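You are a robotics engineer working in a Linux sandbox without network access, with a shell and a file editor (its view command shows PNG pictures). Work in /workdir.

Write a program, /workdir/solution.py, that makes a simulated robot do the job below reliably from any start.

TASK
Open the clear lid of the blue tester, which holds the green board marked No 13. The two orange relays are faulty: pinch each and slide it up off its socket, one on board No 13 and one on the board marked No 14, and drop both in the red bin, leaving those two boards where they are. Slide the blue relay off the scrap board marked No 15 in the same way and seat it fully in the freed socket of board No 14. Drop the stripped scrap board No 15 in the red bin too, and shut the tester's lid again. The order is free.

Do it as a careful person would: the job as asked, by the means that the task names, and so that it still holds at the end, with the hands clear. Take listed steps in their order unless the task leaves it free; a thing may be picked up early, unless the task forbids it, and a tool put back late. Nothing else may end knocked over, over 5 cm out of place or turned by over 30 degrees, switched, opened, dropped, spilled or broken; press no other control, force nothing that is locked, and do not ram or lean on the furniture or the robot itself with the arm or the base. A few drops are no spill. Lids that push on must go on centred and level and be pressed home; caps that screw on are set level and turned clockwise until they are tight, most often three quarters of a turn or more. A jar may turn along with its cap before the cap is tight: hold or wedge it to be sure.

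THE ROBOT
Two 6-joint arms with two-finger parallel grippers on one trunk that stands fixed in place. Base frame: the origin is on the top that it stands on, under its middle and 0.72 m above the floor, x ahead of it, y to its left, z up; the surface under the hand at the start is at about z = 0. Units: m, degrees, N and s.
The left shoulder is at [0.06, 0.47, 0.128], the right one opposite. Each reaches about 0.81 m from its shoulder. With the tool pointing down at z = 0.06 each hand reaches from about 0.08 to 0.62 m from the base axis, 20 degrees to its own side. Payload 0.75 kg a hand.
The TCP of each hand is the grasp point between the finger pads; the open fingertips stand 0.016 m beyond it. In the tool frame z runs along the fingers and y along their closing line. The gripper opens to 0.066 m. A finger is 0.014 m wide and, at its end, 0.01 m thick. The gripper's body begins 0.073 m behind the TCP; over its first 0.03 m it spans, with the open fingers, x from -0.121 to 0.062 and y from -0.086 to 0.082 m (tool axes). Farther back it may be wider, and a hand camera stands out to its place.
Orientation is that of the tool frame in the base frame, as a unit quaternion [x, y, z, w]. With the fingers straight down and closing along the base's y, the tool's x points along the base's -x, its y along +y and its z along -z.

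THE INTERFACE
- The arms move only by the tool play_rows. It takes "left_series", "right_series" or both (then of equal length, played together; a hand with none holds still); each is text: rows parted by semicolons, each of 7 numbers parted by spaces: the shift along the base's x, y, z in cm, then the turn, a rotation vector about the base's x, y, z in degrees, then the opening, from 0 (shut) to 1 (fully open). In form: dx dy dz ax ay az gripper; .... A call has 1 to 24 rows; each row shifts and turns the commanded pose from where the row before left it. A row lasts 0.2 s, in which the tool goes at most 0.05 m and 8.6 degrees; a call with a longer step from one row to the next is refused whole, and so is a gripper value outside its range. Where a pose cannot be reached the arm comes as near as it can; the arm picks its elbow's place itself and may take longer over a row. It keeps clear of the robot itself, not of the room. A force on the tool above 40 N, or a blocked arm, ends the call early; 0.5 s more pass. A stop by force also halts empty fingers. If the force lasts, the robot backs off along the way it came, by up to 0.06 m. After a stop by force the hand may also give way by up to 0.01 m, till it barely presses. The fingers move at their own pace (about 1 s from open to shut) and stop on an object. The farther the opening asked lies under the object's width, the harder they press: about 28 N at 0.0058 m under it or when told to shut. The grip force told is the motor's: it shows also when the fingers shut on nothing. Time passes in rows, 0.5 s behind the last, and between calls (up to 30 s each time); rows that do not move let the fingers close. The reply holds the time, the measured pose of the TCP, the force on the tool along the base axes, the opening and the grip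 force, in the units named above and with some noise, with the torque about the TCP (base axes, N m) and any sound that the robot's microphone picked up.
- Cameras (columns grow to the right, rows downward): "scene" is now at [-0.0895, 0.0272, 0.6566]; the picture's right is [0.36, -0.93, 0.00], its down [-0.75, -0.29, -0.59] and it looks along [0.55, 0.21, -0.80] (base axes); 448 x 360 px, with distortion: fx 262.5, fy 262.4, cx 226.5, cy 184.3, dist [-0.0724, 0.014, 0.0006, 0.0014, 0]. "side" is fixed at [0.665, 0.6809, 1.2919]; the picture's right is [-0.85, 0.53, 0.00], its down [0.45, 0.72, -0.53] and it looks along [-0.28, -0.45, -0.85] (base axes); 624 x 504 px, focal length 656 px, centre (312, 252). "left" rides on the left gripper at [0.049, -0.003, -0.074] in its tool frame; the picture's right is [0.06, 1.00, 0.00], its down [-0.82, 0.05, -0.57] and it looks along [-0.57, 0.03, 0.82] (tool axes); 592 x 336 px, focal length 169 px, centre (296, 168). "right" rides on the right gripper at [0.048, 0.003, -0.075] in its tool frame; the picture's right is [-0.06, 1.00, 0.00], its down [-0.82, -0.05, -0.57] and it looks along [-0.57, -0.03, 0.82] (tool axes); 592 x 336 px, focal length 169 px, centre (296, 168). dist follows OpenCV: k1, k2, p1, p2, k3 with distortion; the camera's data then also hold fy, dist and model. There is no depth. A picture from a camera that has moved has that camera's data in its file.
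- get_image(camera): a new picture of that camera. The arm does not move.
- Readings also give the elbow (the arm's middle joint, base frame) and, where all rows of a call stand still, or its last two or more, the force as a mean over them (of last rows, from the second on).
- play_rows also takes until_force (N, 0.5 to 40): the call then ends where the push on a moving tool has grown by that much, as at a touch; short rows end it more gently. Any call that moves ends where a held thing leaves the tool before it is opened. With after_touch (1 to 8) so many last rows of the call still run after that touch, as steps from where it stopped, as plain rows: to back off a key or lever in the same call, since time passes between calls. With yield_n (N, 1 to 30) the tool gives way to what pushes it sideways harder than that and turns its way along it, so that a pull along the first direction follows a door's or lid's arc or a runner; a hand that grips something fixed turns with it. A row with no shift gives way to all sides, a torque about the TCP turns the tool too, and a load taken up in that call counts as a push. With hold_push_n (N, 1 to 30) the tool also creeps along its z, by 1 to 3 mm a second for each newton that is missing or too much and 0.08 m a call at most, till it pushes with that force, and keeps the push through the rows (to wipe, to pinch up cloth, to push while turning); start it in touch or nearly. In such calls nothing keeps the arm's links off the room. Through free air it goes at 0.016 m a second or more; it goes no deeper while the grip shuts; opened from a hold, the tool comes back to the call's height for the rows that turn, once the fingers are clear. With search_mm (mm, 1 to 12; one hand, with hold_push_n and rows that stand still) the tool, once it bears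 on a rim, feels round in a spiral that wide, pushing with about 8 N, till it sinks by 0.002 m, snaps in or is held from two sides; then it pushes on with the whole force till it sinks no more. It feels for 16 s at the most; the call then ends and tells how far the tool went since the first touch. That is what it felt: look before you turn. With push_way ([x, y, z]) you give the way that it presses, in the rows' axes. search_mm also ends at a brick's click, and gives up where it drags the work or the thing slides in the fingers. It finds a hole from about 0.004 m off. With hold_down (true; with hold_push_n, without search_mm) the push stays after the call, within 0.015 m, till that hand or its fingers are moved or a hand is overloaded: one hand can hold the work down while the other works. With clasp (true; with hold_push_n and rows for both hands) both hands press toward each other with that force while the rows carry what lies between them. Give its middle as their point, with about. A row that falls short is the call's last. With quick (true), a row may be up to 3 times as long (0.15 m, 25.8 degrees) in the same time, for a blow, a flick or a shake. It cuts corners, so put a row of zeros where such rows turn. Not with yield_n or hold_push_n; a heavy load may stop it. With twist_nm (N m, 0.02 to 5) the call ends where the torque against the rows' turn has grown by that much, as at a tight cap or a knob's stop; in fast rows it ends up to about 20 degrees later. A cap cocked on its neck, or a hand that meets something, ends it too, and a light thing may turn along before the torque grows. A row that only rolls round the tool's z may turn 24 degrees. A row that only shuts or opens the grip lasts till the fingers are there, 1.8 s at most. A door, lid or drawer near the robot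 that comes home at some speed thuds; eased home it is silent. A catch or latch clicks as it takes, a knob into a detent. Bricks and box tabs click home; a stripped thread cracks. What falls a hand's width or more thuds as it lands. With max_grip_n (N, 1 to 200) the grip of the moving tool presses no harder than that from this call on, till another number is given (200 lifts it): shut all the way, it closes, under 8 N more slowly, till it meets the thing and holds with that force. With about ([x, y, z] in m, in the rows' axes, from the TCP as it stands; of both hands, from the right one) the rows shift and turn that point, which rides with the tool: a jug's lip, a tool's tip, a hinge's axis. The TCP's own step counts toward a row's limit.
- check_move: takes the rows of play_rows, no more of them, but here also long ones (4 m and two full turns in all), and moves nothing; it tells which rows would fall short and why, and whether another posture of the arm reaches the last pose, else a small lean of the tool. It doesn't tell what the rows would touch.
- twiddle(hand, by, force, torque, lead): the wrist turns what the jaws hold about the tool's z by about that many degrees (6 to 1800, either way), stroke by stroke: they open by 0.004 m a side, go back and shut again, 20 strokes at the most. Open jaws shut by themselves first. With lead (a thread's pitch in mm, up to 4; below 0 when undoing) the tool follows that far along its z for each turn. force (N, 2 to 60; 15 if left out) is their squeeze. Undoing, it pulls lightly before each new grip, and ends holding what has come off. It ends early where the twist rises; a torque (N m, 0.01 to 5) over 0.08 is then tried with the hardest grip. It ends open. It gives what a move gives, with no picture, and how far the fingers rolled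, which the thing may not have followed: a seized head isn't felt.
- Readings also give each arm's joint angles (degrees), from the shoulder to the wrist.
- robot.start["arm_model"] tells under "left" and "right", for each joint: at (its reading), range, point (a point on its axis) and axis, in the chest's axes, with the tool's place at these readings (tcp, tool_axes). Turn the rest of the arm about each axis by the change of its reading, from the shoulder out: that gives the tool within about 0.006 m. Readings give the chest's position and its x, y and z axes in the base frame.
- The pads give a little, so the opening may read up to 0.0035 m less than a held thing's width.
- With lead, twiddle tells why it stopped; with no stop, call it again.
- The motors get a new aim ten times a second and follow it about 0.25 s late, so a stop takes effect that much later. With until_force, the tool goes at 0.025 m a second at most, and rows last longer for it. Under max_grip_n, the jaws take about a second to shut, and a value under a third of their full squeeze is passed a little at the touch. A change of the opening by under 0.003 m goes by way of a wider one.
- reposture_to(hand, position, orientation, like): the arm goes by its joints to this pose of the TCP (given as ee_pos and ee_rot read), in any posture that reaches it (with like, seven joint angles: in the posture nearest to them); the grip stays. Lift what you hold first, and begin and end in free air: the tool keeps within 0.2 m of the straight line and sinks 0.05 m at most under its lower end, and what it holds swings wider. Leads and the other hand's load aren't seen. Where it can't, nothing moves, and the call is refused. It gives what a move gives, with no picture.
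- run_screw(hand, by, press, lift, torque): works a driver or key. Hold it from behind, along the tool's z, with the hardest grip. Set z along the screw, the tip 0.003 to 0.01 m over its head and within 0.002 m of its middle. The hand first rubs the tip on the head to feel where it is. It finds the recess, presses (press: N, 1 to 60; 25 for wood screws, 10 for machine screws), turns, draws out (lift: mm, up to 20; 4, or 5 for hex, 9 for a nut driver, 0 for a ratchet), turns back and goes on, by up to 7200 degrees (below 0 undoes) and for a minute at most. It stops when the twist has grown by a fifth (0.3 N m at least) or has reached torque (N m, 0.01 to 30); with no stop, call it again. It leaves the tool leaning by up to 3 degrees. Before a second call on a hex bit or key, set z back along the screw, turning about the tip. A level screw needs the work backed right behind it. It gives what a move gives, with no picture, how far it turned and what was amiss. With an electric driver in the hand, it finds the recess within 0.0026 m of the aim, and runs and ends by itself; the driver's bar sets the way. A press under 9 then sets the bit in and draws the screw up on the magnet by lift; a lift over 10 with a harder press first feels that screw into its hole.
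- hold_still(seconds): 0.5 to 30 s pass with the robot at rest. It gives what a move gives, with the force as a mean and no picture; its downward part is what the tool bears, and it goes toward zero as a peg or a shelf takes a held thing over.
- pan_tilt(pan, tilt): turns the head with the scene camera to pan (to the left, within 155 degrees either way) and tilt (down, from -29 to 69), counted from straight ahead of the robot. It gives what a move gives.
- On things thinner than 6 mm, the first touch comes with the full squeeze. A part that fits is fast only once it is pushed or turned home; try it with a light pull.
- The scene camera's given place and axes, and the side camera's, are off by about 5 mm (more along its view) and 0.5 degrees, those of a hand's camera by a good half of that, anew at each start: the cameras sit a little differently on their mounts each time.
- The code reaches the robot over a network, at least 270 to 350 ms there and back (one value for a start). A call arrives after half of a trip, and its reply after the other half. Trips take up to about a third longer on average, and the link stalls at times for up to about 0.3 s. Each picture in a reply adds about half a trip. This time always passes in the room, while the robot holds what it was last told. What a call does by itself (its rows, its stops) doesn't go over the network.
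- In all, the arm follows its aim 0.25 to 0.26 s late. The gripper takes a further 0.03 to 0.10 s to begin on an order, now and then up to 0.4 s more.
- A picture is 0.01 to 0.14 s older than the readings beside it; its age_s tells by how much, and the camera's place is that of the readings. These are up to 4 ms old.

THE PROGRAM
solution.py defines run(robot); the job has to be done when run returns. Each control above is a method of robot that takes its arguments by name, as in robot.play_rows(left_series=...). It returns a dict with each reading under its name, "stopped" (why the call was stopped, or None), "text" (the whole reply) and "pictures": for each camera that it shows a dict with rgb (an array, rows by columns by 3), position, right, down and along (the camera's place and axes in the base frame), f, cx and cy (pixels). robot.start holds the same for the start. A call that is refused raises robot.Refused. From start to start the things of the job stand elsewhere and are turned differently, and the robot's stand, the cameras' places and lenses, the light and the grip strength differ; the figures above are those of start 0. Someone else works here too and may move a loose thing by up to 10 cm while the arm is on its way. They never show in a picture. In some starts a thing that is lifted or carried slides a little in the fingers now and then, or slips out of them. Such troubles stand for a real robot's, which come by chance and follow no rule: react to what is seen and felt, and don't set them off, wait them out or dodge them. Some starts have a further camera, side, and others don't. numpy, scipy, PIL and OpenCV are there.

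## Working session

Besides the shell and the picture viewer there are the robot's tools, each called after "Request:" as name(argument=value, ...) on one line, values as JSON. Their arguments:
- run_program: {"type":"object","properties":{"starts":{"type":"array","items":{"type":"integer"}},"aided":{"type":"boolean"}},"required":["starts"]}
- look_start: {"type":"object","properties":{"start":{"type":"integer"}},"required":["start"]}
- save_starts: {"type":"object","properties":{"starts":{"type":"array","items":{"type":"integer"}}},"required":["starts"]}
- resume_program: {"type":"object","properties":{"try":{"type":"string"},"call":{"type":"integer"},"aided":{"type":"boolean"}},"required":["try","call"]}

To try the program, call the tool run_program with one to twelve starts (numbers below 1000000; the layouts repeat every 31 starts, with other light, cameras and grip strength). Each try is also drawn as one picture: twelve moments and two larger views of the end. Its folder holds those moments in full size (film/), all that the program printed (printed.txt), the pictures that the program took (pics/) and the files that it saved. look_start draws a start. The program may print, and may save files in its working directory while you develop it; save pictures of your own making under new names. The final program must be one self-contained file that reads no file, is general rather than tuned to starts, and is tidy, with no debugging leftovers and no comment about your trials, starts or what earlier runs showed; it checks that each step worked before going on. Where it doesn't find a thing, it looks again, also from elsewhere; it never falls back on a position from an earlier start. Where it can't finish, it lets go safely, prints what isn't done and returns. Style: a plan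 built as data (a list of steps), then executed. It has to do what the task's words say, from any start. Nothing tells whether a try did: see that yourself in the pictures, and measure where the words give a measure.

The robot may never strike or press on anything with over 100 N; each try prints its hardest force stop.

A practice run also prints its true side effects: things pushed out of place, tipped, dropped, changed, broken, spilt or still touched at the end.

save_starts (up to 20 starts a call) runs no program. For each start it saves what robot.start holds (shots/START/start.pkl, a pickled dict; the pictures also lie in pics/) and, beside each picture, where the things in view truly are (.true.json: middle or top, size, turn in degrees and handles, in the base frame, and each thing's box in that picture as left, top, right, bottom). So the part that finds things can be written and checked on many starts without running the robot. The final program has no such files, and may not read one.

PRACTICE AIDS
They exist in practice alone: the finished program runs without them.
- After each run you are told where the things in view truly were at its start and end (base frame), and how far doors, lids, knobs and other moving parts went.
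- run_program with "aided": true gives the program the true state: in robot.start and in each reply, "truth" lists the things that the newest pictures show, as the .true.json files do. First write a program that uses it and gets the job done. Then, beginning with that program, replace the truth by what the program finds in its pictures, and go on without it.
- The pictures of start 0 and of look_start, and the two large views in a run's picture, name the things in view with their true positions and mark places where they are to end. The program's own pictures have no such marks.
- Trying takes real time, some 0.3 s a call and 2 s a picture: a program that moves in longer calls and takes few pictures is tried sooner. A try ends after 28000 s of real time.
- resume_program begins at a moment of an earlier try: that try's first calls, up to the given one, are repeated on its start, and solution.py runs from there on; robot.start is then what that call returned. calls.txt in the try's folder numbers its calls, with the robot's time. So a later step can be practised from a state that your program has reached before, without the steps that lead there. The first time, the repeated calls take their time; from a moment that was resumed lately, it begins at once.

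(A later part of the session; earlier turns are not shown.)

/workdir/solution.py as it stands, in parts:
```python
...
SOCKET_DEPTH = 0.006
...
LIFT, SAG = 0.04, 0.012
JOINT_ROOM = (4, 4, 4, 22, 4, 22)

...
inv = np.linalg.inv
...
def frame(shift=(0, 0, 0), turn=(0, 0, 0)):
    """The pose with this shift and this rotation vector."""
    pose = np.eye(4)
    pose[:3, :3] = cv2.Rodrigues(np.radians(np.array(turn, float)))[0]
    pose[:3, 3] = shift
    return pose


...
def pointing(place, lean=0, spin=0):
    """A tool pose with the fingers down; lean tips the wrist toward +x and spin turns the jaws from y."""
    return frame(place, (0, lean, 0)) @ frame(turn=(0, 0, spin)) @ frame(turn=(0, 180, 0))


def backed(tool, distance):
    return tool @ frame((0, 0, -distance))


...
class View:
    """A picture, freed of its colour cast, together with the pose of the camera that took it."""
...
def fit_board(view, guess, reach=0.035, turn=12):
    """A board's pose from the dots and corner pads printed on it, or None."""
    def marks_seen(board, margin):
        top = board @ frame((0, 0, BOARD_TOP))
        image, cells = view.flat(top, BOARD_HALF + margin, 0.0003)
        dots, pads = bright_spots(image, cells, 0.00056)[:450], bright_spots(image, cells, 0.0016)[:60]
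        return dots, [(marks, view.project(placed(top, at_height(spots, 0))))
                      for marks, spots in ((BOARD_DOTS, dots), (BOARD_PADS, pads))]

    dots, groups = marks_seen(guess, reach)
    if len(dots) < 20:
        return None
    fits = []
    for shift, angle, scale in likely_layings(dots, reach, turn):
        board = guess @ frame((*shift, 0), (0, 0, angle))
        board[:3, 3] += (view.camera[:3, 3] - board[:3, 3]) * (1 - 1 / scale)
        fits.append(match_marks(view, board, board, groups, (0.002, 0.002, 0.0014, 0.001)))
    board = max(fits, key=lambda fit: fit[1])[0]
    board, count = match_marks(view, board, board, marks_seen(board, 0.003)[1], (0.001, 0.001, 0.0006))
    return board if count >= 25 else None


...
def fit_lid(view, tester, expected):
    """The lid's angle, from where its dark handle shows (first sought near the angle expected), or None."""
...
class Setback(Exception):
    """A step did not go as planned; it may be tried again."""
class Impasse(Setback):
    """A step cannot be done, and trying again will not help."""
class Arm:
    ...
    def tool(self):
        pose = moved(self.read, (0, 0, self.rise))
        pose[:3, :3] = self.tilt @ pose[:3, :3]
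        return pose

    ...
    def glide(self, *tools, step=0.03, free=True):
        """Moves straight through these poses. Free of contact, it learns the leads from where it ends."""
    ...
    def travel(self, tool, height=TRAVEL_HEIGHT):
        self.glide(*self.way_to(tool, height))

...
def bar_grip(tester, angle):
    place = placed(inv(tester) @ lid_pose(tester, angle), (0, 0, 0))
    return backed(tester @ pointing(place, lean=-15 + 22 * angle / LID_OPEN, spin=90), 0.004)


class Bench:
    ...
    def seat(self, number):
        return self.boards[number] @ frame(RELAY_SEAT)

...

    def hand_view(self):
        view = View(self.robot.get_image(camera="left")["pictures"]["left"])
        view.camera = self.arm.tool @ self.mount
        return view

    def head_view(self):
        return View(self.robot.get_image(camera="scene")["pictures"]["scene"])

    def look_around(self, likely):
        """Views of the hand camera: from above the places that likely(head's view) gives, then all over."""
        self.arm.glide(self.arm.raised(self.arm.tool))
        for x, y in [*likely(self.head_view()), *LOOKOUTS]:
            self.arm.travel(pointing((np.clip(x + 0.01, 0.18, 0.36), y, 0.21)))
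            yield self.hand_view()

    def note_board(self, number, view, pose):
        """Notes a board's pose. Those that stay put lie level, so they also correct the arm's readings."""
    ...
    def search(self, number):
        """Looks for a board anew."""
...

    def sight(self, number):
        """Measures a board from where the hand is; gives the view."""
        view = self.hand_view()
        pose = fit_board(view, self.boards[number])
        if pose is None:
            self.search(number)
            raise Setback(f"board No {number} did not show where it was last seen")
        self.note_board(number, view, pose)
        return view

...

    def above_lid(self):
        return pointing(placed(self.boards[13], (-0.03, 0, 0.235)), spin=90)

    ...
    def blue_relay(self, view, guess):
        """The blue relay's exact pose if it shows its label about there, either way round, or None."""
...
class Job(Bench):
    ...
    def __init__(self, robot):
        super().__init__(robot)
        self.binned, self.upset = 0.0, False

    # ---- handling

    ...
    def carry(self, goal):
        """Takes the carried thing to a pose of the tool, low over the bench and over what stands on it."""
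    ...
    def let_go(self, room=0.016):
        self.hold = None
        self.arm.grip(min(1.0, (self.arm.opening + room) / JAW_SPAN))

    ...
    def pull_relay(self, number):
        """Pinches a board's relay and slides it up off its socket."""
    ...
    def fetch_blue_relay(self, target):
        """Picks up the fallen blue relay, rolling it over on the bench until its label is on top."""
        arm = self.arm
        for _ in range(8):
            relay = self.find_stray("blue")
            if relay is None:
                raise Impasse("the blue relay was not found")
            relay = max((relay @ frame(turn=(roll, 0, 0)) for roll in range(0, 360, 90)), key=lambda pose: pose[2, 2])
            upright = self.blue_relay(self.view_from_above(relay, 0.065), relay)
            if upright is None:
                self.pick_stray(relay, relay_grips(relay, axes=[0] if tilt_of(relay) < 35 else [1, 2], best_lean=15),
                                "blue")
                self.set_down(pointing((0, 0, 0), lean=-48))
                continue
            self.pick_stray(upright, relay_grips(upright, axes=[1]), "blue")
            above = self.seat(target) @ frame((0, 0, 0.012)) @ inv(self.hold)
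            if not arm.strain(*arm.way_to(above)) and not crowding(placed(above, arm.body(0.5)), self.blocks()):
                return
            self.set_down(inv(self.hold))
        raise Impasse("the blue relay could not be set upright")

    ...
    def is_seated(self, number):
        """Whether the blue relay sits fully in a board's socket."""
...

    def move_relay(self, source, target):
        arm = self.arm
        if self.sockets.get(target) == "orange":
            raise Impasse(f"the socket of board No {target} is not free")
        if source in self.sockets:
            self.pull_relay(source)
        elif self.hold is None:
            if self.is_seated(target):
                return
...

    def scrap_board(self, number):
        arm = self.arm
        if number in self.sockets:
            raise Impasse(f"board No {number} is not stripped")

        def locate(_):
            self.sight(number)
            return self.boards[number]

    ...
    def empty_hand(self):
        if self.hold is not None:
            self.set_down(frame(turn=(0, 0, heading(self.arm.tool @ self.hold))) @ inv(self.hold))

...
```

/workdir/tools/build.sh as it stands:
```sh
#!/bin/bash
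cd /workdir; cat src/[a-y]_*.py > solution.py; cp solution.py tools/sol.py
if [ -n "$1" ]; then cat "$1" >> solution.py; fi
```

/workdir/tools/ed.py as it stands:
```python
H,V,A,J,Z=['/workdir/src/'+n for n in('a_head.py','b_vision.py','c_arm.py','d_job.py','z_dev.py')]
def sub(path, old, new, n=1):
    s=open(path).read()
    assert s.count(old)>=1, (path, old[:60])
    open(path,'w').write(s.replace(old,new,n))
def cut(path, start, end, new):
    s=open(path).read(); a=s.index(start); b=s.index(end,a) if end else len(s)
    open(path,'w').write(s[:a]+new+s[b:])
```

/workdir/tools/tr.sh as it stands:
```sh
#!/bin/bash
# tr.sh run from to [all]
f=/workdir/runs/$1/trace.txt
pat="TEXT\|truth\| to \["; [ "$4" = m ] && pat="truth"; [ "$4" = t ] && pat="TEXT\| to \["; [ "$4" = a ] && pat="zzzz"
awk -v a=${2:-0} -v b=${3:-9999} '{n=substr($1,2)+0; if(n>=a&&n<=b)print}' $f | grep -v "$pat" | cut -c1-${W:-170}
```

```bash
cd /workdir && cat > /tmp/e2.py <<'E'
from ed import *
sub(V,"return board if count >= 25 else None","return board if count >= 20 else None")
cut(J,'''    def hand_view(self):''','''    def head_view(''','''    def hand_view(self, shots=1):
        """The hand camera's view; the mean of several shots has less grain."""
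        pictures = [self.robot.get_image(camera="left")["pictures"]["left"] for _ in range(shots)]
        view = View({**pictures[-1], "rgb": np.mean([picture["rgb"] for picture in pictures], 0)})
        view.camera = self.arm.tool @ self.mount
        return view

''')
sub(J,'''            self.arm.travel(pointing((np.clip(x + 0.01, 0.18, 0.36), y, 0.21)))
            yield self.hand_view()
''','''            self.arm.travel(pointing((np.clip(x + 0.01, 0.18, 0.36), y, 0.21)), min(self.arm.tool[2, 3], 0.29))
            yield self.hand_view(shots=2)
''')
cut(J,'''    def sight(self, number):''','''    def above_lid(''','''    def measure(self, number):
        """Measures a board from where the hand is; gives the view and whether the board showed in it."""
        for shots in (1, 4):
            view = self.hand_view(shots)
            pose = fit_board(view, self.boards[number])
            if pose is not None:
                self.note_board(number, view, pose)
                break
        return view, pose is not None

    def sight(self, number):
        """Measures a board that must show from here; gives the view."""
        view, showed = self.measure(number)
        if not showed:
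            self.search(number)
            raise Setback(f"board No {number} did not show where it was last seen")
        return view

    def see_lid(self):
        """Measures the lid's angle, and leaves the hand before its handle."""
        for seen_from_above in (False, True, True):
            self.arm.travel(backed(bar_grip(self.boards[13], self.lid), 0.06))
            view, showed = self.measure(13)
            angle, expected = fit_lid(view, self.boards[13], self.lid), self.lid
            if angle is not None and (showed or seen_from_above):
                self.lid = angle
                if abs(angle - expected) < 10:
                    return
            self.arm.glide(self.above_lid())
            angle = fit_lid(self.sight(13), self.boards[13], self.lid)
            self.lid = self.lid if angle is None else angle
        raise Setback("the lid's handle was not found")

''')
cut(J,'''    def move_relay(self, source, target):''','''    def scrap_board(''','''    def over_socket(self, number, shift):
        """The tool's pose that holds the carried relay so far off its place in a board's socket."""
        return self.seat(number) @ frame(shift) @ inv(self.hold)

    def enter_socket(self, number):
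        """Lines the carried relay up over a socket and dips it, in one place after another, until it goes in."""
        aim, drift, lined_up = next(self.probes), np.zeros(2), False
        for _ in range(40):
            relay = self.blue_relay(self.sight(number), self.arm.tool @ self.hold)
            if relay is None:
                self.empty_hand()
                raise Setback("the blue relay's label does not show")
            self.hold = inv(self.arm.tool) @ relay
            foot = self.foot(number, relay)
            across, high = foot[:, :2], foot[:, 2].max()
            if np.abs(across).max() < 0.003 and high < SOCKET_DEPTH - 0.0012:
                return
            if lined_up:
                drift = np.clip(drift + 0.4 * (across.mean(0) - aim), -0.0015, 0.0015)
                aim = next(self.probes)
            lined_up = np.abs(across - aim).max() < 0.0008 and high < SOCKET_DEPTH + 0.004
            if lined_up:
                self.arm.glide(self.over_socket(number, (*aim - drift, 0.003)), step=0.003, free=False)
            else:
                self.arm.glide(self.over_socket(number, (*aim, 0.0083)), step=0.003)
        raise Setback("the blue relay does not go into the socket")

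    def move_relay(self, source, target):
        arm = self.arm
        if self.sockets.get(target) == "orange":
            raise Impasse(f"the socket of board No {target} is not free")
        if source in self.sockets:
            self.pull_relay(source)
        elif self.hold is None:
            if self.is_seated(target):
                return
            self.fetch_blue_relay(target)
        self.carry(self.over_socket(target, (0, 0, 0.03)))
        self.enter_socket(target)
        arm.glide(self.over_socket(target, (*self.foot(target, arm.tool @ self.hold).mean(0)[:2] / 2, -0.003)),
                  step=0.002, free=False)
        arm.glide(arm.tool, free=False)
        self.let_go(0.02)
        arm.glide(backed(arm.tool, 0.03), step=0.008)
        if not self.is_seated(target):
            raise Setback("the blue relay is not seated")

''')
sub(J,'''            above = self.seat(target) @ frame((0, 0, 0.012)) @ inv(self.hold)
''','''            above = self.over_socket(target, (0, 0, 0.012))
''')
sub(J,'''        self.binned, self.upset = 0.0, False
''','''        self.binned, self.upset = 0.0, False
        self.probes = itertools.cycle(PROBES)
''')
sub(H,'''JOINT_ROOM =''','''# Where, off the socket's middle as seen, the relay is dipped in turn.
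PROBES = 0.0011 * np.array([(0, 0), (0, 0), (0, 1), (0, -1), (1, 0), (-1, 0), (1, 1), (-1, -1), (1, -1), (-1, 1),
                            (0, 0), (0, 2), (0, -2), (2, 0), (-2, 0)])
JOINT_ROOM =''')
E
tools/py /tmp/e2.py && tools/build.sh src/z_dev.py && python3 -c "import ast;ast.parse(open('/workdir/solution.py').read())"
```

```text
(no output)
```

```bash
cd /workdir && cat > /tmp/e3.py <<'E'
from ed import *
sub(J,'''        arm.glide(self.over_socket(target, (*self.foot(target, arm.tool @ self.hold).mean(0)[:2] / 2, -0.003)),
                  step=0.002, free=False)
''','''        arm.glide(self.over_socket(target, (0, 0, -0.003)), step=0.002, free=False)
''')
E
tools/py /tmp/e3.py && tools/build.sh src/z_dev.py
```

```text
(no output)
```

Request:
run_program(starts=[66,70,71,72,73,74,75,76,77,78,79,80])

```text
start 66: the program ran to its end; ended at 401 s after 165 calls; force stops 0; side effects: none; picture: runs/024_start66/film.png
truly, at the start (base frame, m): tester lid middle [0.386, 0.47, 0.089], turned to -0.0 degrees (shut 0.0, open 85.0); relay middle [0.392, 0.522, 0.069], turned -90.0 degrees; reject bin middle [0.416, -0.004, 0.063], turned -88.0 degrees; relay middle [0.222, 0.252, 0.017], turned -90.0 degrees; relay middle [0.382, 0.252, 0.017], turned -90.0 degrees; relay socket of board No 14 top [0.222, 0.252, 0.002], turned -90.0 degrees; circuit board middle [0.38, 0.2, 0.01], turned -90.0 degrees; lid middle [0.43, -0.42, 0.236], turned -90.0 degrees; deionised water bottle middle [0.43, -0.42, 0.122], turned -90.0 degrees; tester power switch middle [0.267, 0.385, 0.071], turned to 0.0 degrees (shut 0.0, open 90.0); tester start button middle [0.267, 0.435, 0.061], slid to -0.0 (shut 0.0, open 0.004); circuit board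 middle [0.39, 0.47, 0.062], turned -90.0 degrees; antistatic brush middle [0.27, -0.45, 0.018], turned -90.0 degrees; board tester middle [0.355, 0.47, 0.035], turned -90.0 degrees; circuit board middle [0.435, -0.61, 0.064], turned -90.0 degrees; spare gripper jaw middle [0.26, -0.36, 0.006], turned -90.0 degrees
truly, at the end (base frame, m): tester lid middle [0.386, 0.47, 0.089], turned to 0.0 degrees (shut 0.0, open 85.0); relay middle [0.341, -0.022, 0.019], turned 68.0 degrees; reject bin middle [0.416, -0.005, 0.063], turned -87.0 degrees; relay middle [0.444, -0.021, 0.019], turned -76.0 degrees; relay middle [0.223, 0.25, 0.017], turned -90.0 degrees; relay socket of board No 14 top [0.222, 0.25, 0.002], turned -90.0 degrees; circuit board middle [0.412, 0.014, 0.038], turned -177.0 degrees; lid middle [0.43, -0.42, 0.236], turned -90.0 degrees; tester power switch middle [0.267, 0.385, 0.071], turned to 0.0 degrees (shut 0.0, open 90.0); deionised water bottle middle [0.43, -0.42, 0.122], turned -90.0 degrees; tester start button middle [0.267, 0.435, 0.061], slid to -0.0 (shut 0.0, open 0.004); antistatic brush middle [0.27, -0.45, 0.018], turned -90.0 degrees; circuit board middle [0.22, 0.198, 0.01], turned -90.0 degrees; circuit board middle [0.435, -0.61, 0.064], turned -90.0 degrees; spare gripper jaw middle [0.26, -0.36, 0.006], turned -90.0 degrees; circuit board middle [0.39, 0.47, 0.062], turned -90.0 degrees
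truly, parts that move: tester lid turns from 0 (shut) to 85 (open) degrees: -0 at the start, -0 to 83.5 on the way, 0 at the end; tester power switch turns from 0 (shut) to 90 (open) degrees: 0 at the start, 0 to 0 on the way, 0 at the end; tester start button slides from 0 (shut) to 4 (open) mm: -0 at the start, -0 to -0 on the way, -0 at the end; loader magazine door turns from 0 (shut) to 90 (open) degrees: 0 at the start, 0 to 0 on the way, 0 at the end
#165 All done.

start 70: the program ran to its end; ended at 406 s after 181 calls; force stops 0; side effects: none; picture: runs/024_start70/film.png
truly, at the start (base frame, m): tester lid middle [0.386, 0.47, 0.089], turned to -0.0 degrees (shut 0.0, open 85.0); relay middle [0.392, 0.522, 0.069], turned -90.0 degrees; reject bin middle [0.358, 0.017, 0.063], turned 94.0 degrees; relay middle [0.222, 0.252, 0.017], turned -90.0 degrees; relay middle [0.382, 0.252, 0.017], turned -90.0 degrees; relay socket of board No 14 top [0.222, 0.252, 0.002], turned -90.0 degrees; circuit board middle [0.38, 0.2, 0.01], turned -90.0 degrees; lid middle [0.43, -0.42, 0.236], turned -90.0 degrees; tester power switch middle [0.267, 0.385, 0.071], turned to 0.0 degrees (shut 0.0, open 90.0); deionised water bottle middle [0.43, -0.42, 0.122], turned -90.0 degrees; tester start button middle [0.267, 0.435, 0.061], slid to -0.0 (shut 0.0, open 0.004); circuit board middle [0.39, 0.47, 0.062], turned -90.0 degrees; antistatic brush middle [0.27, -0.45, 0.018], turned -90.0 degrees; board tester middle [0.355, 0.47, 0.035], turned -90.0 degrees; circuit board middle [0.435, -0.61, 0.064], turned -90.0 degrees; spare gripper jaw middle [0.26, -0.36, 0.006], turned -90.0 degrees
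truly, at the end (base frame, m): tester lid middle [0.386, 0.47, 0.089], turned to -0.0 degrees (shut 0.0, open 85.0); relay middle [0.276, 0.014, 0.029], turned -76.0 degrees; reject bin middle [0.357, 0.017, 0.063], turned 94.0 degrees; relay middle [0.368, 0.042, 0.019], turned -85.0 degrees; relay middle [0.223, 0.251, 0.017], turned -90.0 degrees; relay socket of board No 14 top [0.222, 0.252, 0.002], turned -90.0 degrees; circuit board middle [0.369, 0.003, 0.046], turned -176.0 degrees; lid middle [0.43, -0.42, 0.236], turned -90.0 degrees; tester power switch middle [0.267, 0.385, 0.071], turned to 0.0 degrees (shut 0.0, open 90.0); deionised water bottle middle [0.43, -0.42, 0.122], turned -90.0 degrees; tester start button middle [0.267, 0.435, 0.061], slid to -0.0 (shut 0.0, open 0.004); antistatic brush middle [0.27, -0.45, 0.018], turned -90.0 degrees; circuit board middle [0.22, 0.2, 0.01], turned -90.0 degrees; circuit board middle [0.435, -0.61, 0.064], turned -90.0 degrees; spare gripper jaw middle [0.26, -0.36, 0.006], turned -90.0 degrees; circuit board middle [0.39, 0.47, 0.062], turned -90.0 degrees
truly, parts that move: tester lid turns from 0 (shut) to 85 (open) degrees: -0 at the start, -0 to 83.5 on the way, -0 at the end; tester power switch turns from 0 (shut) to 90 (open) degrees: 0 at the start, 0 to 0 on the way, 0 at the end; tester start button slides from 0 (shut) to 4 (open) mm: -0 at the start, -0 to -0 on the way, -0 at the end
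#181 All done.

start 71: the program ran to its end; ended at 426 s after 184 calls; force stops 0; side effects: none; picture: runs/024_start71/film.png
truly, at the start (base frame, m): tester lid middle [0.386, 0.42, 0.089], turned to -0.0 degrees (shut 0.0, open 85.0); relay middle [0.392, 0.472, 0.069], turned -90.0 degrees; reject bin middle [0.354, -0.062, 0.063], turned 91.0 degrees; relay middle [0.222, 0.202, 0.017], turned -90.0 degrees; relay middle [0.382, 0.202, 0.017], turned -90.0 degrees; relay socket of board No 14 top [0.222, 0.202, 0.002], turned -90.0 degrees; circuit board middle [0.38, 0.15, 0.01], turned -90.0 degrees; lid middle [0.43, -0.47, 0.236], turned -90.0 degrees; deionised water bottle middle [0.43, -0.47, 0.122], turned -90.0 degrees; tester start button middle [0.267, 0.385, 0.061], slid to -0.0 (shut 0.0, open 0.004); tester power switch middle [0.267, 0.335, 0.071], turned to 0.0 degrees (shut 0.0, open 90.0); circuit board middle [0.39, 0.42, 0.062], turned -90.0 degrees; board tester middle [0.355, 0.42, 0.035], turned -90.0 degrees; antistatic brush middle [0.27, -0.5, 0.018], turned -90.0 degrees; spare gripper jaw middle [0.26, -0.41, 0.006], turned -90.0 degrees; circuit board middle [0.435, -0.66, 0.064], turned -90.0 degrees
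truly, at the end (base frame, m): tester lid middle [0.386, 0.42, 0.089], turned to -0.0 degrees (shut 0.0, open 85.0); relay middle [0.27, -0.084, 0.019], turned -87.0 degrees; reject bin middle [0.354, -0.06, 0.063], turned 91.0 degrees; relay middle [0.392, -0.057, 0.019], turned -34.0 degrees; relay middle [0.223, 0.2, 0.017], turned -90.0 degrees; relay socket of board No 14 top [0.222, 0.201, 0.002], turned -90.0 degrees; circuit board middle [0.362, -0.062, 0.044], turned 175.0 degrees; lid middle [0.43, -0.47, 0.236], turned -90.0 degrees; tester power switch middle [0.267, 0.335, 0.071], turned to 0.0 degrees (shut 0.0, open 90.0); deionised water bottle middle [0.43, -0.47, 0.122], turned -90.0 degrees; tester start button middle [0.267, 0.385, 0.061], slid to -0.0 (shut 0.0, open 0.004); antistatic brush middle [0.27, -0.5, 0.018], turned -90.0 degrees; circuit board middle [0.39, 0.42, 0.062], turned -90.0 degrees; spare gripper jaw middle [0.26, -0.41, 0.006], turned -90.0 degrees; board tester middle [0.355, 0.42, 0.035], turned -90.0 degrees; circuit board middle [0.22, 0.149, 0.01], turned -90.0 degrees
truly, parts that move: tester lid turns from 0 (shut) to 85 (open) degrees: -0 at the start, -0 to 83.9 on the way, -0 at the end; tester start button slides from 0 (shut) to 4 (open) mm: -0 at the start, -0 to -0 on the way, -0 at the end; tester power switch turns from 0 (shut) to 90 (open) degrees: 0 at the start, 0 to 0 on the way, 0 at the end; loader magazine door turns from 0 (shut) to 90 (open) degrees: 0 at the start, 0 to 0 on the way, 0 at the end
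#87   setback: stopped in row 11 (left hand): the held thing left the tool; the commanded pose is now the measured
#184 All done.

start 72: the program ran to its end; ended at 389 s after 163 calls; force stops 0; side effects: none; picture: runs/024_start72/film.png
truly, at the start (base frame, m): tester lid middle [0.386, 0.42, 0.089], turned to -0.0 degrees (shut 0.0, open 85.0); relay middle [0.392, 0.472, 0.069], turned -90.0 degrees; reject bin middle [0.252, -0.057, 0.063], turned 90.0 degrees; relay middle [0.222, 0.202, 0.017], turned -90.0 degrees; relay middle [0.382, 0.202, 0.017], turned -90.0 degrees; relay socket of board No 14 top [0.222, 0.202, 0.002], turned -90.0 degrees; circuit board middle [0.38, 0.15, 0.01], turned -90.0 degrees; lid middle [0.43, -0.47, 0.236], turned -90.0 degrees; deionised water bottle middle [0.43, -0.47, 0.122], turned -90.0 degrees; tester power switch middle [0.267, 0.335, 0.071], turned to 0.0 degrees (shut 0.0, open 90.0); tester start button middle [0.267, 0.385, 0.061], slid to -0.0 (shut 0.0, open 0.004); circuit board middle [0.39, 0.42, 0.062], turned -90.0 degrees; board tester middle [0.355, 0.42, 0.035], turned -90.0 degrees; antistatic brush middle [0.27, -0.5, 0.018], turned -90.0 degrees; spare gripper jaw middle [0.26, -0.41, 0.006], turned -90.0 degrees; circuit board middle [0.435, -0.66, 0.064], turned -90.0 degrees
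truly, at the end (base frame, m): tester lid middle [0.386, 0.42, 0.089], turned to -0.0 degrees (shut 0.0, open 85.0); relay middle [0.185, -0.09, 0.029], turned 8.0 degrees; reject bin middle [0.251, -0.057, 0.063], turned 90.0 degrees; relay middle [0.28, -0.086, 0.019], turned -76.0 degrees; relay middle [0.223, 0.201, 0.017], turned -90.0 degrees; relay socket of board No 14 top [0.223, 0.201, 0.002], turned -90.0 degrees; circuit board middle [0.247, -0.035, 0.043], turned 180.0 degrees; lid middle [0.43, -0.47, 0.236], turned -90.0 degrees; tester power switch middle [0.267, 0.335, 0.071], turned to 0.0 degrees (shut 0.0, open 90.0); tester start button middle [0.267, 0.385, 0.061], slid to -0.0 (shut 0.0, open 0.004); deionised water bottle middle [0.43, -0.47, 0.122], turned -90.0 degrees; antistatic brush middle [0.27, -0.5, 0.018], turned -90.0 degrees; circuit board middle [0.39, 0.42, 0.062], turned -90.0 degrees; spare gripper jaw middle [0.26, -0.41, 0.006], turned -90.0 degrees; board tester middle [0.355, 0.42, 0.035], turned -90.0 degrees; circuit board middle [0.221, 0.149, 0.01], turned -90.0 degrees
truly, parts that move: tester lid turns from 0 (shut) to 85 (open) degrees: -0 at the start, -0 to 84 on the way, -0 at the end; tester power switch turns from 0 (shut) to 90 (open) degrees: 0 at the start, 0 to 0 on the way, 0 at the end; tester start button slides from 0 (shut) to 4 (open) mm: -0 at the start, -0 to -0 on the way, -0 at the end
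#163 All done.

start 73: the program ran to its end; ended at 407 s after 170 calls; force stops 0; side effects: none; picture: runs/024_start73/film.png
truly, at the start (base frame, m): tester lid middle [0.386, 0.42, 0.089], turned to -0.0 degrees (shut 0.0, open 85.0); relay middle [0.392, 0.472, 0.069], turned -90.0 degrees; reject bin middle [0.407, -0.046, 0.063], turned 74.0 degrees; relay middle [0.222, 0.202, 0.017], turned -90.0 degrees; relay middle [0.382, 0.202, 0.017], turned -90.0 degrees; relay socket of board No 14 top [0.222, 0.202, 0.002], turned -90.0 degrees; circuit board middle [0.38, 0.15, 0.01], turned -90.0 degrees; lid middle [0.43, -0.47, 0.236], turned -90.0 degrees; tester power switch middle [0.267, 0.335, 0.071], turned to 0.0 degrees (shut 0.0, open 90.0); deionised water bottle middle [0.43, -0.47, 0.122], turned -90.0 degrees; tester start button middle [0.267, 0.385, 0.061], slid to -0.0 (shut 0.0, open 0.004); circuit board middle [0.39, 0.42, 0.062], turned -90.0 degrees; antistatic brush middle [0.27, -0.5, 0.018], turned -90.0 degrees; board tester middle [0.355, 0.42, 0.035], turned -90.0 degrees; spare gripper jaw middle [0.26, -0.41, 0.006], turned -90.0 degrees; circuit board middle [0.435, -0.66, 0.064], turned -90.0 degrees
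truly, at the end (base frame, m): tester lid middle [0.386, 0.42, 0.089], turned to 0.0 degrees (shut 0.0, open 85.0); relay middle [0.345, -0.06, 0.019], turned 126.0 degrees; reject bin middle [0.407, -0.046, 0.063], turned 74.0 degrees; relay middle [0.486, -0.098, 0.019], turned -6.0 degrees; relay middle [0.223, 0.2, 0.017], turned -90.0 degrees; relay socket of board No 14 top [0.223, 0.201, 0.002], turned -90.0 degrees; circuit board middle [0.407, -0.028, 0.036], turned 164.0 degrees; lid middle [0.43, -0.47, 0.236], turned -90.0 degrees; tester power switch middle [0.267, 0.335, 0.071], turned to 0.0 degrees (shut 0.0, open 90.0); tester start button middle [0.267, 0.385, 0.061], slid to -0.0 (shut 0.0, open 0.004); deionised water bottle middle [0.43, -0.47, 0.122], turned -90.0 degrees; antistatic brush middle [0.27, -0.5, 0.018], turned -90.0 degrees; circuit board middle [0.389, 0.419, 0.062], turned -90.0 degrees; circuit board middle [0.221, 0.149, 0.01], turned -90.0 degrees; board tester middle [0.355, 0.42, 0.035], turned -90.0 degrees; spare gripper jaw middle [0.26, -0.41, 0.006], turned -90.0 degrees
truly, parts that move: tester lid turns from 0 (shut) to 85 (open) degrees: -0 at the start, -0 to 83.7 on the way, 0 at the end; tester power switch turns from 0 (shut) to 90 (open) degrees: 0 at the start, 0 to 0 on the way, 0 at the end; tester start button slides from 0 (shut) to 4 (open) mm: -0 at the start, -0 to -0 on the way, -0 at the end; loader magazine door turns from 0 (shut) to 90 (open) degrees: 0 at the start, 0 to 0 on the way, 0 at the end
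#170 All done.

start 74: the program ran to its end; ended at 443 s after 178 calls; force stops 0; side effects: none; picture: runs/024_start74/film.png
truly, at the start (base frame, m): tester lid middle [0.386, 0.47, 0.089], turned to -0.0 degrees (shut 0.0, open 85.0); relay middle [0.392, 0.522, 0.069], turned -90.0 degrees; reject bin middle [0.441, -0.016, 0.063], turned 84.0 degrees; relay middle [0.222, 0.252, 0.017], turned -90.0 degrees; relay middle [0.382, 0.252, 0.017], turned -90.0 degrees; relay socket of board No 14 top [0.222, 0.252, 0.002], turned -90.0 degrees; circuit board middle [0.38, 0.2, 0.01], turned -90.0 degrees; lid middle [0.43, -0.42, 0.236], turned -90.0 degrees; deionised water bottle middle [0.43, -0.42, 0.122], turned -90.0 degrees; tester start button middle [0.267, 0.435, 0.061], slid to -0.0 (shut 0.0, open 0.004); tester power switch middle [0.267, 0.385, 0.071], turned to 0.0 degrees (shut 0.0, open 90.0); circuit board middle [0.39, 0.47, 0.062], turned -90.0 degrees; board tester middle [0.355, 0.47, 0.035], turned -90.0 degrees; antistatic brush middle [0.27, -0.45, 0.018], turned -90.0 degrees; circuit board middle [0.435, -0.61, 0.064], turned -90.0 degrees; spare gripper jaw middle [0.26, -0.36, 0.006], turned -90.0 degrees
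truly, at the end (base frame, m): tester lid middle [0.386, 0.47, 0.089], turned to -0.0 degrees (shut 0.0, open 85.0); relay middle [0.386, -0.027, 0.019], turned 126.0 degrees; reject bin middle [0.438, -0.023, 0.063], turned 87.0 degrees; relay middle [0.502, -0.016, 0.02], turned 180.0 degrees; relay middle [0.222, 0.252, 0.017], turned -90.0 degrees; relay socket of board No 14 top [0.222, 0.253, 0.002], turned -90.0 degrees; circuit board middle [0.438, -0.034, 0.045], turned 177.0 degrees; lid middle [0.43, -0.42, 0.236], turned -90.0 degrees; tester power switch middle [0.267, 0.385, 0.071], turned to 0.0 degrees (shut 0.0, open 90.0); deionised water bottle middle [0.43, -0.42, 0.122], turned -90.0 degrees; tester start button middle [0.267, 0.435, 0.061], slid to -0.0 (shut 0.0, open 0.004); antistatic brush middle [0.27, -0.45, 0.018], turned -90.0 degrees; circuit board middle [0.22, 0.201, 0.01], turned -90.0 degrees; circuit board middle [0.435, -0.61, 0.064], turned -90.0 degrees; spare gripper jaw middle [0.26, -0.36, 0.006], turned -90.0 degrees; circuit board middle [0.475, -0.61, 0.064], turned -90.0 degrees
truly, parts that move: tester lid turns from 0 (shut) to 85 (open) degrees: -0 at the start, -0 to 83.4 on the way, -0 at the end; tester start button slides from 0 (shut) to 4 (open) mm: -0 at the start, -0 to -0 on the way, -0 at the end; tester power switch turns from 0 (shut) to 90 (open) degrees: 0 at the start, 0 to 0 on the way, 0 at the end; loader magazine door turns from 0 (shut) to 90 (open) degrees: 0 at the start, 0 to 0 on the way, 0 at the end
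#178 All done.

start 75: the program ran to its end; ended at 376 s after 157 calls; force stops 0; side effects: none; picture: runs/024_start75/film.png
truly, at the start (base frame, m): tester lid middle [0.386, 0.42, 0.089], turned to -0.0 degrees (shut 0.0, open 85.0); relay middle [0.392, 0.472, 0.069], turned -90.0 degrees; reject bin middle [0.235, -0.061, 0.063], turned 91.0 degrees; relay middle [0.222, 0.202, 0.017], turned -90.0 degrees; relay middle [0.382, 0.202, 0.017], turned -90.0 degrees; relay socket of board No 14 top [0.222, 0.202, 0.002], turned -90.0 degrees; circuit board middle [0.38, 0.15, 0.01], turned -90.0 degrees; lid middle [0.43, -0.47, 0.236], turned -90.0 degrees; deionised water bottle middle [0.43, -0.47, 0.122], turned -90.0 degrees; tester start button middle [0.267, 0.385, 0.061], slid to -0.0 (shut 0.0, open 0.004); tester power switch middle [0.267, 0.335, 0.071], turned to 0.0 degrees (shut 0.0, open 90.0); circuit board middle [0.39, 0.42, 0.062], turned -90.0 degrees; board tester middle [0.355, 0.42, 0.035], turned -90.0 degrees; antistatic brush middle [0.27, -0.5, 0.018], turned -90.0 degrees; spare gripper jaw middle [0.26, -0.41, 0.006], turned -90.0 degrees; circuit board middle [0.435, -0.66, 0.064], turned -90.0 degrees
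truly, at the end (base frame, m): tester lid middle [0.386, 0.42, 0.089], turned to -0.0 degrees (shut 0.0, open 85.0); relay middle [0.17, -0.073, 0.029], turned -140.0 degrees; reject bin middle [0.234, -0.061, 0.063], turned 91.0 degrees; relay middle [0.243, -0.072, 0.019], turned -94.0 degrees; relay middle [0.221, 0.201, 0.017], turned -90.0 degrees; relay socket of board No 14 top [0.222, 0.202, 0.002], turned -90.0 degrees; circuit board middle [0.242, -0.045, 0.047], turned -179.0 degrees; lid middle [0.43, -0.47, 0.236], turned -90.0 degrees; tester power switch middle [0.267, 0.335, 0.071], turned to 0.0 degrees (shut 0.0, open 90.0); tester start button middle [0.267, 0.385, 0.061], slid to -0.0 (shut 0.0, open 0.004); deionised water bottle middle [0.43, -0.47, 0.122], turned -90.0 degrees; antistatic brush middle [0.27, -0.5, 0.018], turned -90.0 degrees; circuit board middle [0.39, 0.421, 0.062], turned -90.0 degrees; board tester middle [0.355, 0.42, 0.035], turned -90.0 degrees; spare gripper jaw middle [0.26, -0.41, 0.006], turned -90.0 degrees; circuit board middle [0.22, 0.15, 0.01], turned -90.0 degrees
truly, parts that move: tester lid turns from 0 (shut) to 85 (open) degrees: -0 at the start, -0 to 83.4 on the way, -0 at the end; tester start button slides from 0 (shut) to 4 (open) mm: -0 at the start, -0 to -0 on the way, -0 at the end; tester power switch turns from 0 (shut) to 90 (open) degrees: 0 at the start, 0 to 0 on the way, 0 at the end
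#157 All done.

start 76: the program ran to its end; ended at 411 s after 175 calls; force stops 0; side effects: none; picture: runs/024_start76/film.png
truly, at the start (base frame, m): tester lid middle [0.386, 0.37, 0.089], turned to -0.0 degrees (shut 0.0, open 85.0); relay middle [0.392, 0.422, 0.069], turned -90.0 degrees; reject bin middle [0.416, -0.1, 0.063], turned -107.0 degrees; relay middle [0.222, 0.152, 0.017], turned -90.0 degrees; relay middle [0.382, 0.152, 0.017], turned -90.0 degrees; relay socket of board No 14 top [0.222, 0.152, 0.002], turned -90.0 degrees; circuit board middle [0.38, 0.1, 0.01], turned -90.0 degrees; lid middle [0.43, -0.52, 0.236], turned -90.0 degrees; deionised water bottle middle [0.43, -0.52, 0.122], turned -90.0 degrees; circuit board middle [0.39, 0.37, 0.062], turned -90.0 degrees; tester start button middle [0.267, 0.335, 0.061], slid to -0.0 (shut 0.0, open 0.004); board tester middle [0.355, 0.37, 0.035], turned -90.0 degrees; tester power switch middle [0.267, 0.285, 0.071], turned to 0.0 degrees (shut 0.0, open 90.0); antistatic brush middle [0.27, -0.55, 0.018], turned -90.0 degrees; spare gripper jaw middle [0.26, -0.46, 0.006], turned -90.0 degrees; stock bin middle [0.315, -0.295, 0.063], turned -90.0 degrees
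truly, at the end (base frame, m): tester lid middle [0.386, 0.37, 0.089], turned to -0.0 degrees (shut 0.0, open 85.0); relay middle [0.331, -0.097, 0.019], turned 159.0 degrees; reject bin middle [0.416, -0.099, 0.063], turned -107.0 degrees; relay middle [0.478, -0.123, 0.02], turned 16.0 degrees; relay middle [0.221, 0.153, 0.017], turned -90.0 degrees; relay socket of board No 14 top [0.221, 0.153, 0.002], turned -90.0 degrees; circuit board middle [0.419, -0.107, 0.045], turned 163.0 degrees; lid middle [0.43, -0.52, 0.236], turned -90.0 degrees; tester power switch middle [0.267, 0.285, 0.071], turned to 0.0 degrees (shut 0.0, open 90.0); tester start button middle [0.267, 0.335, 0.061], slid to -0.0 (shut 0.0, open 0.004); deionised water bottle middle [0.43, -0.52, 0.122], turned -90.0 degrees; circuit board middle [0.39, 0.37, 0.062], turned -90.0 degrees; board tester middle [0.355, 0.37, 0.035], turned -90.0 degrees; antistatic brush middle [0.27, -0.55, 0.018], turned -90.0 degrees; spare gripper jaw middle [0.26, -0.46, 0.006], turned -90.0 degrees; stock bin middle [0.315, -0.295, 0.063], turned -90.0 degrees
truly, parts that move: tester lid turns from 0 (shut) to 85 (open) degrees: -0 at the start, -0 to 85 on the way, -0 at the end; tester start button slides from 0 (shut) to 4 (open) mm: -0 at the start, -0 to -0 on the way, -0 at the end; tester power switch turns from 0 (shut) to 90 (open) degrees: 0 at the start, 0 to 0 on the way, 0 at the end; loader magazine door turns from 0 (shut) to 90 (open) degrees: 0 at the start, 0 to 0 on the way, 0 at the end
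#175 All done.

start 77: the program ran to its end; ended at 469 s after 195 calls; force stops 0; side effects: none; picture: runs/024_start77/film.png
truly, at the start (base frame, m): tester lid middle [0.386, 0.42, 0.089], turned to -0.0 degrees (shut 0.0, open 85.0); relay middle [0.392, 0.472, 0.069], turned -90.0 degrees; reject bin middle [0.309, -0.065, 0.063], turned -96.0 degrees; relay middle [0.222, 0.202, 0.017], turned -90.0 degrees; relay middle [0.382, 0.202, 0.017], turned -90.0 degrees; relay socket of board No 14 top [0.222, 0.202, 0.002], turned -90.0 degrees; circuit board middle [0.38, 0.15, 0.01], turned -90.0 degrees; lid middle [0.43, -0.47, 0.236], turned -90.0 degrees; deionised water bottle middle [0.43, -0.47, 0.122], turned -90.0 degrees; tester power switch middle [0.267, 0.335, 0.071], turned to 0.0 degrees (shut 0.0, open 90.0); tester start button middle [0.267, 0.385, 0.061], slid to -0.0 (shut 0.0, open 0.004); antistatic brush middle [0.27, -0.5, 0.018], turned -90.0 degrees; spare gripper jaw middle [0.26, -0.41, 0.006], turned -90.0 degrees; circuit board middle [0.39, 0.42, 0.062], turned -90.0 degrees; board tester middle [0.355, 0.42, 0.035], turned -90.0 degrees; circuit board middle [0.435, -0.66, 0.064], turned -90.0 degrees
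truly, at the end (base frame, m): tester lid middle [0.386, 0.42, 0.089], turned to 0.0 degrees (shut 0.0, open 85.0); relay middle [0.247, -0.071, 0.02], turned 35.0 degrees; reject bin middle [0.308, -0.065, 0.063], turned -96.0 degrees; relay middle [0.322, -0.072, 0.019], turned -69.0 degrees; relay middle [0.221, 0.204, 0.017], turned -91.0 degrees; relay socket of board No 14 top [0.22, 0.204, 0.002], turned -90.0 degrees; circuit board middle [0.301, -0.073, 0.045], turned 173.0 degrees; lid middle [0.43, -0.47, 0.236], turned -90.0 degrees; tester power switch middle [0.267, 0.335, 0.071], turned to 0.0 degrees (shut 0.0, open 90.0); tester start button middle [0.267, 0.385, 0.061], slid to -0.0 (shut 0.0, open 0.004); deionised water bottle middle [0.43, -0.47, 0.122], turned -90.0 degrees; antistatic brush middle [0.27, -0.5, 0.018], turned -90.0 degrees; circuit board middle [0.39, 0.42, 0.062], turned -90.0 degrees; board tester middle [0.355, 0.42, 0.035], turned -90.0 degrees; spare gripper jaw middle [0.26, -0.41, 0.006], turned -90.0 degrees; circuit board middle [0.218, 0.152, 0.01], turned -90.0 degrees
truly, parts that move: tester lid turns from 0 (shut) to 85 (open) degrees: -0 at the start, -0 to 83.3 on the way, 0 at the end; tester power switch turns from 0 (shut) to 90 (open) degrees: 0 at the start, 0 to 0 on the way, 0 at the end; tester start button slides from 0 (shut) to 4 (open) mm: -0 at the start, -0 to -0 on the way, -0 at the end
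#150   setback: stopped in row 10 (left hand): the held thing left the tool; the commanded pose is now the measured
#195 All done.

start 78: the program ran to its end; ended at 401 s after 164 calls; force stops 0; side effects: none; picture: runs/024_start78/film.png
truly, at the start (base frame, m): tester lid middle [0.386, 0.42, 0.089], turned to -0.0 degrees (shut 0.0, open 85.0); relay middle [0.392, 0.472, 0.069], turned -90.0 degrees; reject bin middle [0.355, -0.058, 0.063], turned 84.0 degrees; relay middle [0.222, 0.202, 0.017], turned -90.0 degrees; relay middle [0.382, 0.202, 0.017], turned -90.0 degrees; relay socket of board No 14 top [0.222, 0.202, 0.002], turned -90.0 degrees; circuit board middle [0.38, 0.15, 0.01], turned -90.0 degrees; lid middle [0.43, -0.47, 0.236], turned -90.0 degrees; tester power switch middle [0.267, 0.335, 0.071], turned to 0.0 degrees (shut 0.0, open 90.0); deionised water bottle middle [0.43, -0.47, 0.122], turned -90.0 degrees; tester start button middle [0.267, 0.385, 0.061], slid to -0.0 (shut 0.0, open 0.004); antistatic brush middle [0.27, -0.5, 0.018], turned -90.0 degrees; circuit board middle [0.39, 0.42, 0.062], turned -90.0 degrees; spare gripper jaw middle [0.26, -0.41, 0.006], turned -90.0 degrees; board tester middle [0.355, 0.42, 0.035], turned -90.0 degrees; circuit board middle [0.435, -0.66, 0.064], turned -90.0 degrees
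truly, at the end (base frame, m): tester lid middle [0.386, 0.42, 0.089], turned to -0.0 degrees (shut 0.0, open 85.0); relay middle [0.283, -0.078, 0.019], turned 129.0 degrees; reject bin middle [0.355, -0.058, 0.063], turned 84.0 degrees; relay middle [0.378, -0.049, 0.019], turned -17.0 degrees; relay middle [0.223, 0.199, 0.017], turned -90.0 degrees; relay socket of board No 14 top [0.222, 0.2, 0.002], turned -90.0 degrees; circuit board middle [0.345, -0.064, 0.044], turned 173.0 degrees; lid middle [0.43, -0.47, 0.236], turned -90.0 degrees; tester power switch middle [0.267, 0.335, 0.071], turned to 0.0 degrees (shut 0.0, open 90.0); tester start button middle [0.267, 0.385, 0.061], slid to -0.0 (shut 0.0, open 0.004); deionised water bottle middle [0.43, -0.47, 0.122], turned -90.0 degrees; antistatic brush middle [0.27, -0.5, 0.018], turned -90.0 degrees; circuit board middle [0.39, 0.421, 0.062], turned -90.0 degrees; board tester middle [0.355, 0.42, 0.035], turned -90.0 degrees; spare gripper jaw middle [0.26, -0.41, 0.006], turned -90.0 degrees; circuit board middle [0.22, 0.148, 0.01], turned -90.0 degrees
truly, parts that move: tester lid turns from 0 (shut) to 85 (open) degrees: -0 at the start, -0 to 83.6 on the way, -0 at the end; tester power switch turns from 0 (shut) to 90 (open) degrees: 0 at the start, 0 to 0 on the way, 0 at the end; tester start button slides from 0 (shut) to 4 (open) mm: -0 at the start, -0 to -0 on the way, -0 at the end; loader magazine door turns from 0 (shut) to 90 (open) degrees: 0 at the start, 0 to 0 on the way, 0 at the end
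#164 All done.

start 79: the program ran to its end; ended at 497 s after 211 calls; force stops 0; side effects: none; picture: runs/024_start79/film.png
truly, at the start (base frame, m): tester lid middle [0.386, 0.42, 0.089], turned to -0.0 degrees (shut 0.0, open 85.0); relay middle [0.392, 0.472, 0.069], turned -90.0 degrees; reject bin middle [0.293, -0.058, 0.063], turned 81.0 degrees; relay middle [0.222, 0.202, 0.017], turned -90.0 degrees; relay middle [0.382, 0.202, 0.017], turned -90.0 degrees; relay socket of board No 14 top [0.222, 0.202, 0.002], turned -90.0 degrees; circuit board middle [0.38, 0.15, 0.01], turned -90.0 degrees; lid middle [0.43, -0.47, 0.236], turned -90.0 degrees; deionised water bottle middle [0.43, -0.47, 0.122], turned -90.0 degrees; circuit board middle [0.39, 0.42, 0.062], turned -90.0 degrees; tester start button middle [0.267, 0.385, 0.061], slid to -0.0 (shut 0.0, open 0.004); board tester middle [0.355, 0.42, 0.035], turned -90.0 degrees; antistatic brush middle [0.27, -0.5, 0.018], turned -90.0 degrees; tester power switch middle [0.267, 0.335, 0.071], turned to 0.0 degrees (shut 0.0, open 90.0); spare gripper jaw middle [0.26, -0.41, 0.006], turned -90.0 degrees; circuit board middle [0.435, -0.66, 0.064], turned -90.0 degrees
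truly, at the end (base frame, m): tester lid middle [0.386, 0.42, 0.089], turned to 0.0 degrees (shut 0.0, open 85.0); relay middle [0.203, -0.036, 0.029], turned -114.0 degrees; reject bin middle [0.294, -0.054, 0.063], turned 81.0 degrees; relay middle [0.307, -0.046, 0.019], turned -110.0 degrees; relay middle [0.225, 0.2, 0.017], turned -91.0 degrees; relay socket of board No 14 top [0.224, 0.2, 0.002], turned -91.0 degrees; circuit board middle [0.301, -0.075, 0.04], turned 171.0 degrees; lid middle [0.43, -0.47, 0.236], turned -90.0 degrees; tester power switch middle [0.267, 0.335, 0.071], turned to 0.0 degrees (shut 0.0, open 90.0); tester start button middle [0.267, 0.385, 0.061], slid to -0.0 (shut 0.0, open 0.004); deionised water bottle middle [0.43, -0.47, 0.122], turned -90.0 degrees; antistatic brush middle [0.27, -0.5, 0.018], turned -90.0 degrees; circuit board middle [0.388, 0.419, 0.062], turned -90.0 degrees; board tester middle [0.355, 0.42, 0.035], turned -90.0 degrees; spare gripper jaw middle [0.26, -0.41, 0.006], turned -90.0 degrees; circuit board middle [0.222, 0.148, 0.01], turned -91.0 degrees
truly, parts that move: tester lid turns from 0 (shut) to 85 (open) degrees: -0 at the start, -0 to 83.2 on the way, 0 at the end; tester start button slides from 0 (shut) to 4 (open) mm: -0 at the start, -0 to -0 on the way, -0 at the end; tester power switch turns from 0 (shut) to 90 (open) degrees: 0 at the start, 0 to 0 on the way, 0 at the end
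#112   setback: stopped in row 16 (left hand): the held thing left the tool; the commanded pose is now the measured
#211 All done.

start 80: the program ran to its end; ended at 405 s after 165 calls; force stops 0; side effects: none; picture: runs/024_start80/film.png
truly, at the start (base frame, m): tester lid middle [0.386, 0.42, 0.089], turned to -0.0 degrees (shut 0.0, open 85.0); relay middle [0.392, 0.472, 0.069], turned -90.0 degrees; reject bin middle [0.269, -0.024, 0.063], turned 91.0 degrees; relay middle [0.222, 0.202, 0.017], turned -90.0 degrees; relay middle [0.382, 0.202, 0.017], turned -90.0 degrees; relay socket of board No 14 top [0.222, 0.202, 0.002], turned -90.0 degrees; circuit board middle [0.38, 0.15, 0.01], turned -90.0 degrees; lid middle [0.43, -0.47, 0.236], turned -90.0 degrees; tester power switch middle [0.267, 0.335, 0.071], turned to 0.0 degrees (shut 0.0, open 90.0); deionised water bottle middle [0.43, -0.47, 0.122], turned -90.0 degrees; tester start button middle [0.267, 0.385, 0.061], slid to -0.0 (shut 0.0, open 0.004); circuit board middle [0.39, 0.42, 0.062], turned -90.0 degrees; antistatic brush middle [0.27, -0.5, 0.018], turned -90.0 degrees; board tester middle [0.355, 0.42, 0.035], turned -90.0 degrees; spare gripper jaw middle [0.26, -0.41, 0.006], turned -90.0 degrees; circuit board middle [0.435, -0.66, 0.064], turned -90.0 degrees
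truly, at the end (base frame, m): tester lid middle [0.386, 0.42, 0.089], turned to -0.0 degrees (shut 0.0, open 85.0); relay middle [0.2, -0.015, 0.029], turned -50.0 degrees; reject bin middle [0.269, -0.024, 0.063], turned 91.0 degrees; relay middle [0.274, -0.025, 0.019], turned -90.0 degrees; relay middle [0.223, 0.201, 0.017], turned -90.0 degrees; relay socket of board No 14 top [0.222, 0.201, 0.002], turned -90.0 degrees; circuit board middle [0.309, -0.029, 0.041], turned -179.0 degrees; lid middle [0.43, -0.47, 0.236], turned -90.0 degrees; tester power switch middle [0.267, 0.335, 0.071], turned to 0.0 degrees (shut 0.0, open 90.0); tester start button middle [0.267, 0.385, 0.061], slid to -0.0 (shut 0.0, open 0.004); deionised water bottle middle [0.43, -0.47, 0.122], turned -90.0 degrees; antistatic brush middle [0.27, -0.5, 0.018], turned -90.0 degrees; circuit board middle [0.389, 0.421, 0.062], turned -90.0 degrees; board tester middle [0.355, 0.42, 0.035], turned -90.0 degrees; spare gripper jaw middle [0.26, -0.41, 0.006], turned -90.0 degrees; circuit board middle [0.22, 0.149, 0.01], turned -90.0 degrees
truly, parts that move: tester lid turns from 0 (shut) to 85 (open) degrees: -0 at the start, -0 to 83.3 on the way, -0 at the end; tester power switch turns from 0 (shut) to 90 (open) degrees: 0 at the start, 0 to 0 on the way, 0 at the end; tester start button slides from 0 (shut) to 4 (open) mm: -0 at the start, -0 to -0 on the way, -0 at the end
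#165 All done.
```

```bash
cd /workdir && grep -n "==\|see_bin\|watch_bin\|area" runs/024_start74/trace.txt | cut -c1-120 | tail -32; W=150 tools/tr.sh 024_start74 158 170 m
```

```text
1:#0 t0 == find the boards and the bin
16:#20 t46     watch_bin True 0.80 [437.1 -17.   -0. ][ 0.   0.  -6.2]
17:#20 t46 == open the tester's lid
31:#36 t95 == drop the relay of board No 13 in the bin
42:#50 t124     watch_bin False 0.80 [437.1 -17.   -0. ][ 0.   0.  -6.2]
44:#54 t140     watch_bin False 0.80 [437.1 -17.   -0. ][ 0.   0.  -6.2]
45:#55 t140     see_bin 0.16 [437.1 -17.   -0. ][ 0.   0.  -6.2]
48:#59 t151     see_bin 0.74 [459.1 -29.7   0. ][ 0.  0. -9.]
50:#61 t154     see_bin 0.68 [461.1 -32.    0. ][ 0.   0.  -8.4]
51:#61 t154     area 0.0023
52:#61 t154 == shut the tester's lid
65:#77 t200 == drop the relay of board No 14 in the bin
76:#92 t230     watch_bin False 0.68 [461.1 -32.    0. ][ 0.   0.  -8.4]
78:#95 t241     watch_bin False 0.68 [461.1 -32.    0. ][ 0.   0.  -8.4]
79:#96 t241     see_bin 1.10 [441.9 -19.3   0. ][ 0.  0. -8.]
82:#100 t252     see_bin 0.75 [445.3 -19.4   0. ][ 0.  0. -9.]
84:#102 t256     see_bin 0.76 [446.5 -23.5   0. ][ 0.   0.  -8.7]
85:#102 t256     area 0.0051
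86:#102 t256 == seat the blue relay on board No 14
135:#137 t331 == drop board No 15 in the bin
152:#159 t391     watch_bin False 1.00 [446.5 -23.5   0. ][ 0.   0.  -8.7]
154:#162 t402     watch_bin False 1.00 [446.5 -23.5   0. ][ 0.   0.  -8.7]
155:#163 t402     see_bin 1.00 [446.3 -24.8   0. ][ 0.   0.  -4.9]
162:#170 t421     see_bin 0.84 [454.1 -34.1   0. ][ 0.   0.  -7.4]
164:#172 t424     see_bin 0.73 [453.3 -38.4   0. ][ 0.   0.  -6.3]
165:#172 t424     area 0.0203
166:#172 t424 == see that the blue relay is still seated
171:#176 t433 == take the hand clear
173:#178 t442 == All done.
#158 t391  to [424.7 191.9  62.1] lean 4 err [ 0.6  0.4 -4.1][ 0.3  0.3 -0.2] op 10.3
#159 t391     watch_bin False 1.00 [446.5 -23.5   0. ][ 0.   0.  -8.7]
#161 t402  to [424.3 -48.3 192.2] lean 36 err [ 0.2  1.7 -1.8][ 0.3  0.4 -0.1] op 10.3
#162 t402     watch_bin False 1.00 [446.5 -23.5   0. ][ 0.   0.  -8.7]
#163 t402     see_bin 1.00 [446.3 -24.8   0. ][ 0.   0.  -4.9]
#163 t402     board 48 [-0.   0.4 -0. ][-0.   0.1 -0.2]
#164 t407  to [424.8 -63.4 171.9] lean 38 err [-0.1  1.7 -6.8][ 0.9  0.3 -0.3] op 10.3
#165 t409  to [424.8 -63.4 171.9] lean 38 err [ 0.2  0.8 -5.3][0.4 0.6 0.4] op 10.3
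#166 t411  to [424.8 -63.4 171.9] lean 38 err [ 0.4 -0.5 -0.9][-0.  -0.  -0.1] op 10.3
#167 t414  to [424.8 -63.4 111.9] lean 32 err [ 1.6  0.7 -4.4][0.1 0.4 0.1] op 10.3
#169 t421  to [419.    7.6 200. ] lean 24 err [-0.7 -0.4 -5.1][0.3 0.3 0.1] op 18.1
#170 t421     see_bin 0.84 [454.1 -34.1   0. ][ 0.   0.  -7.4]
```

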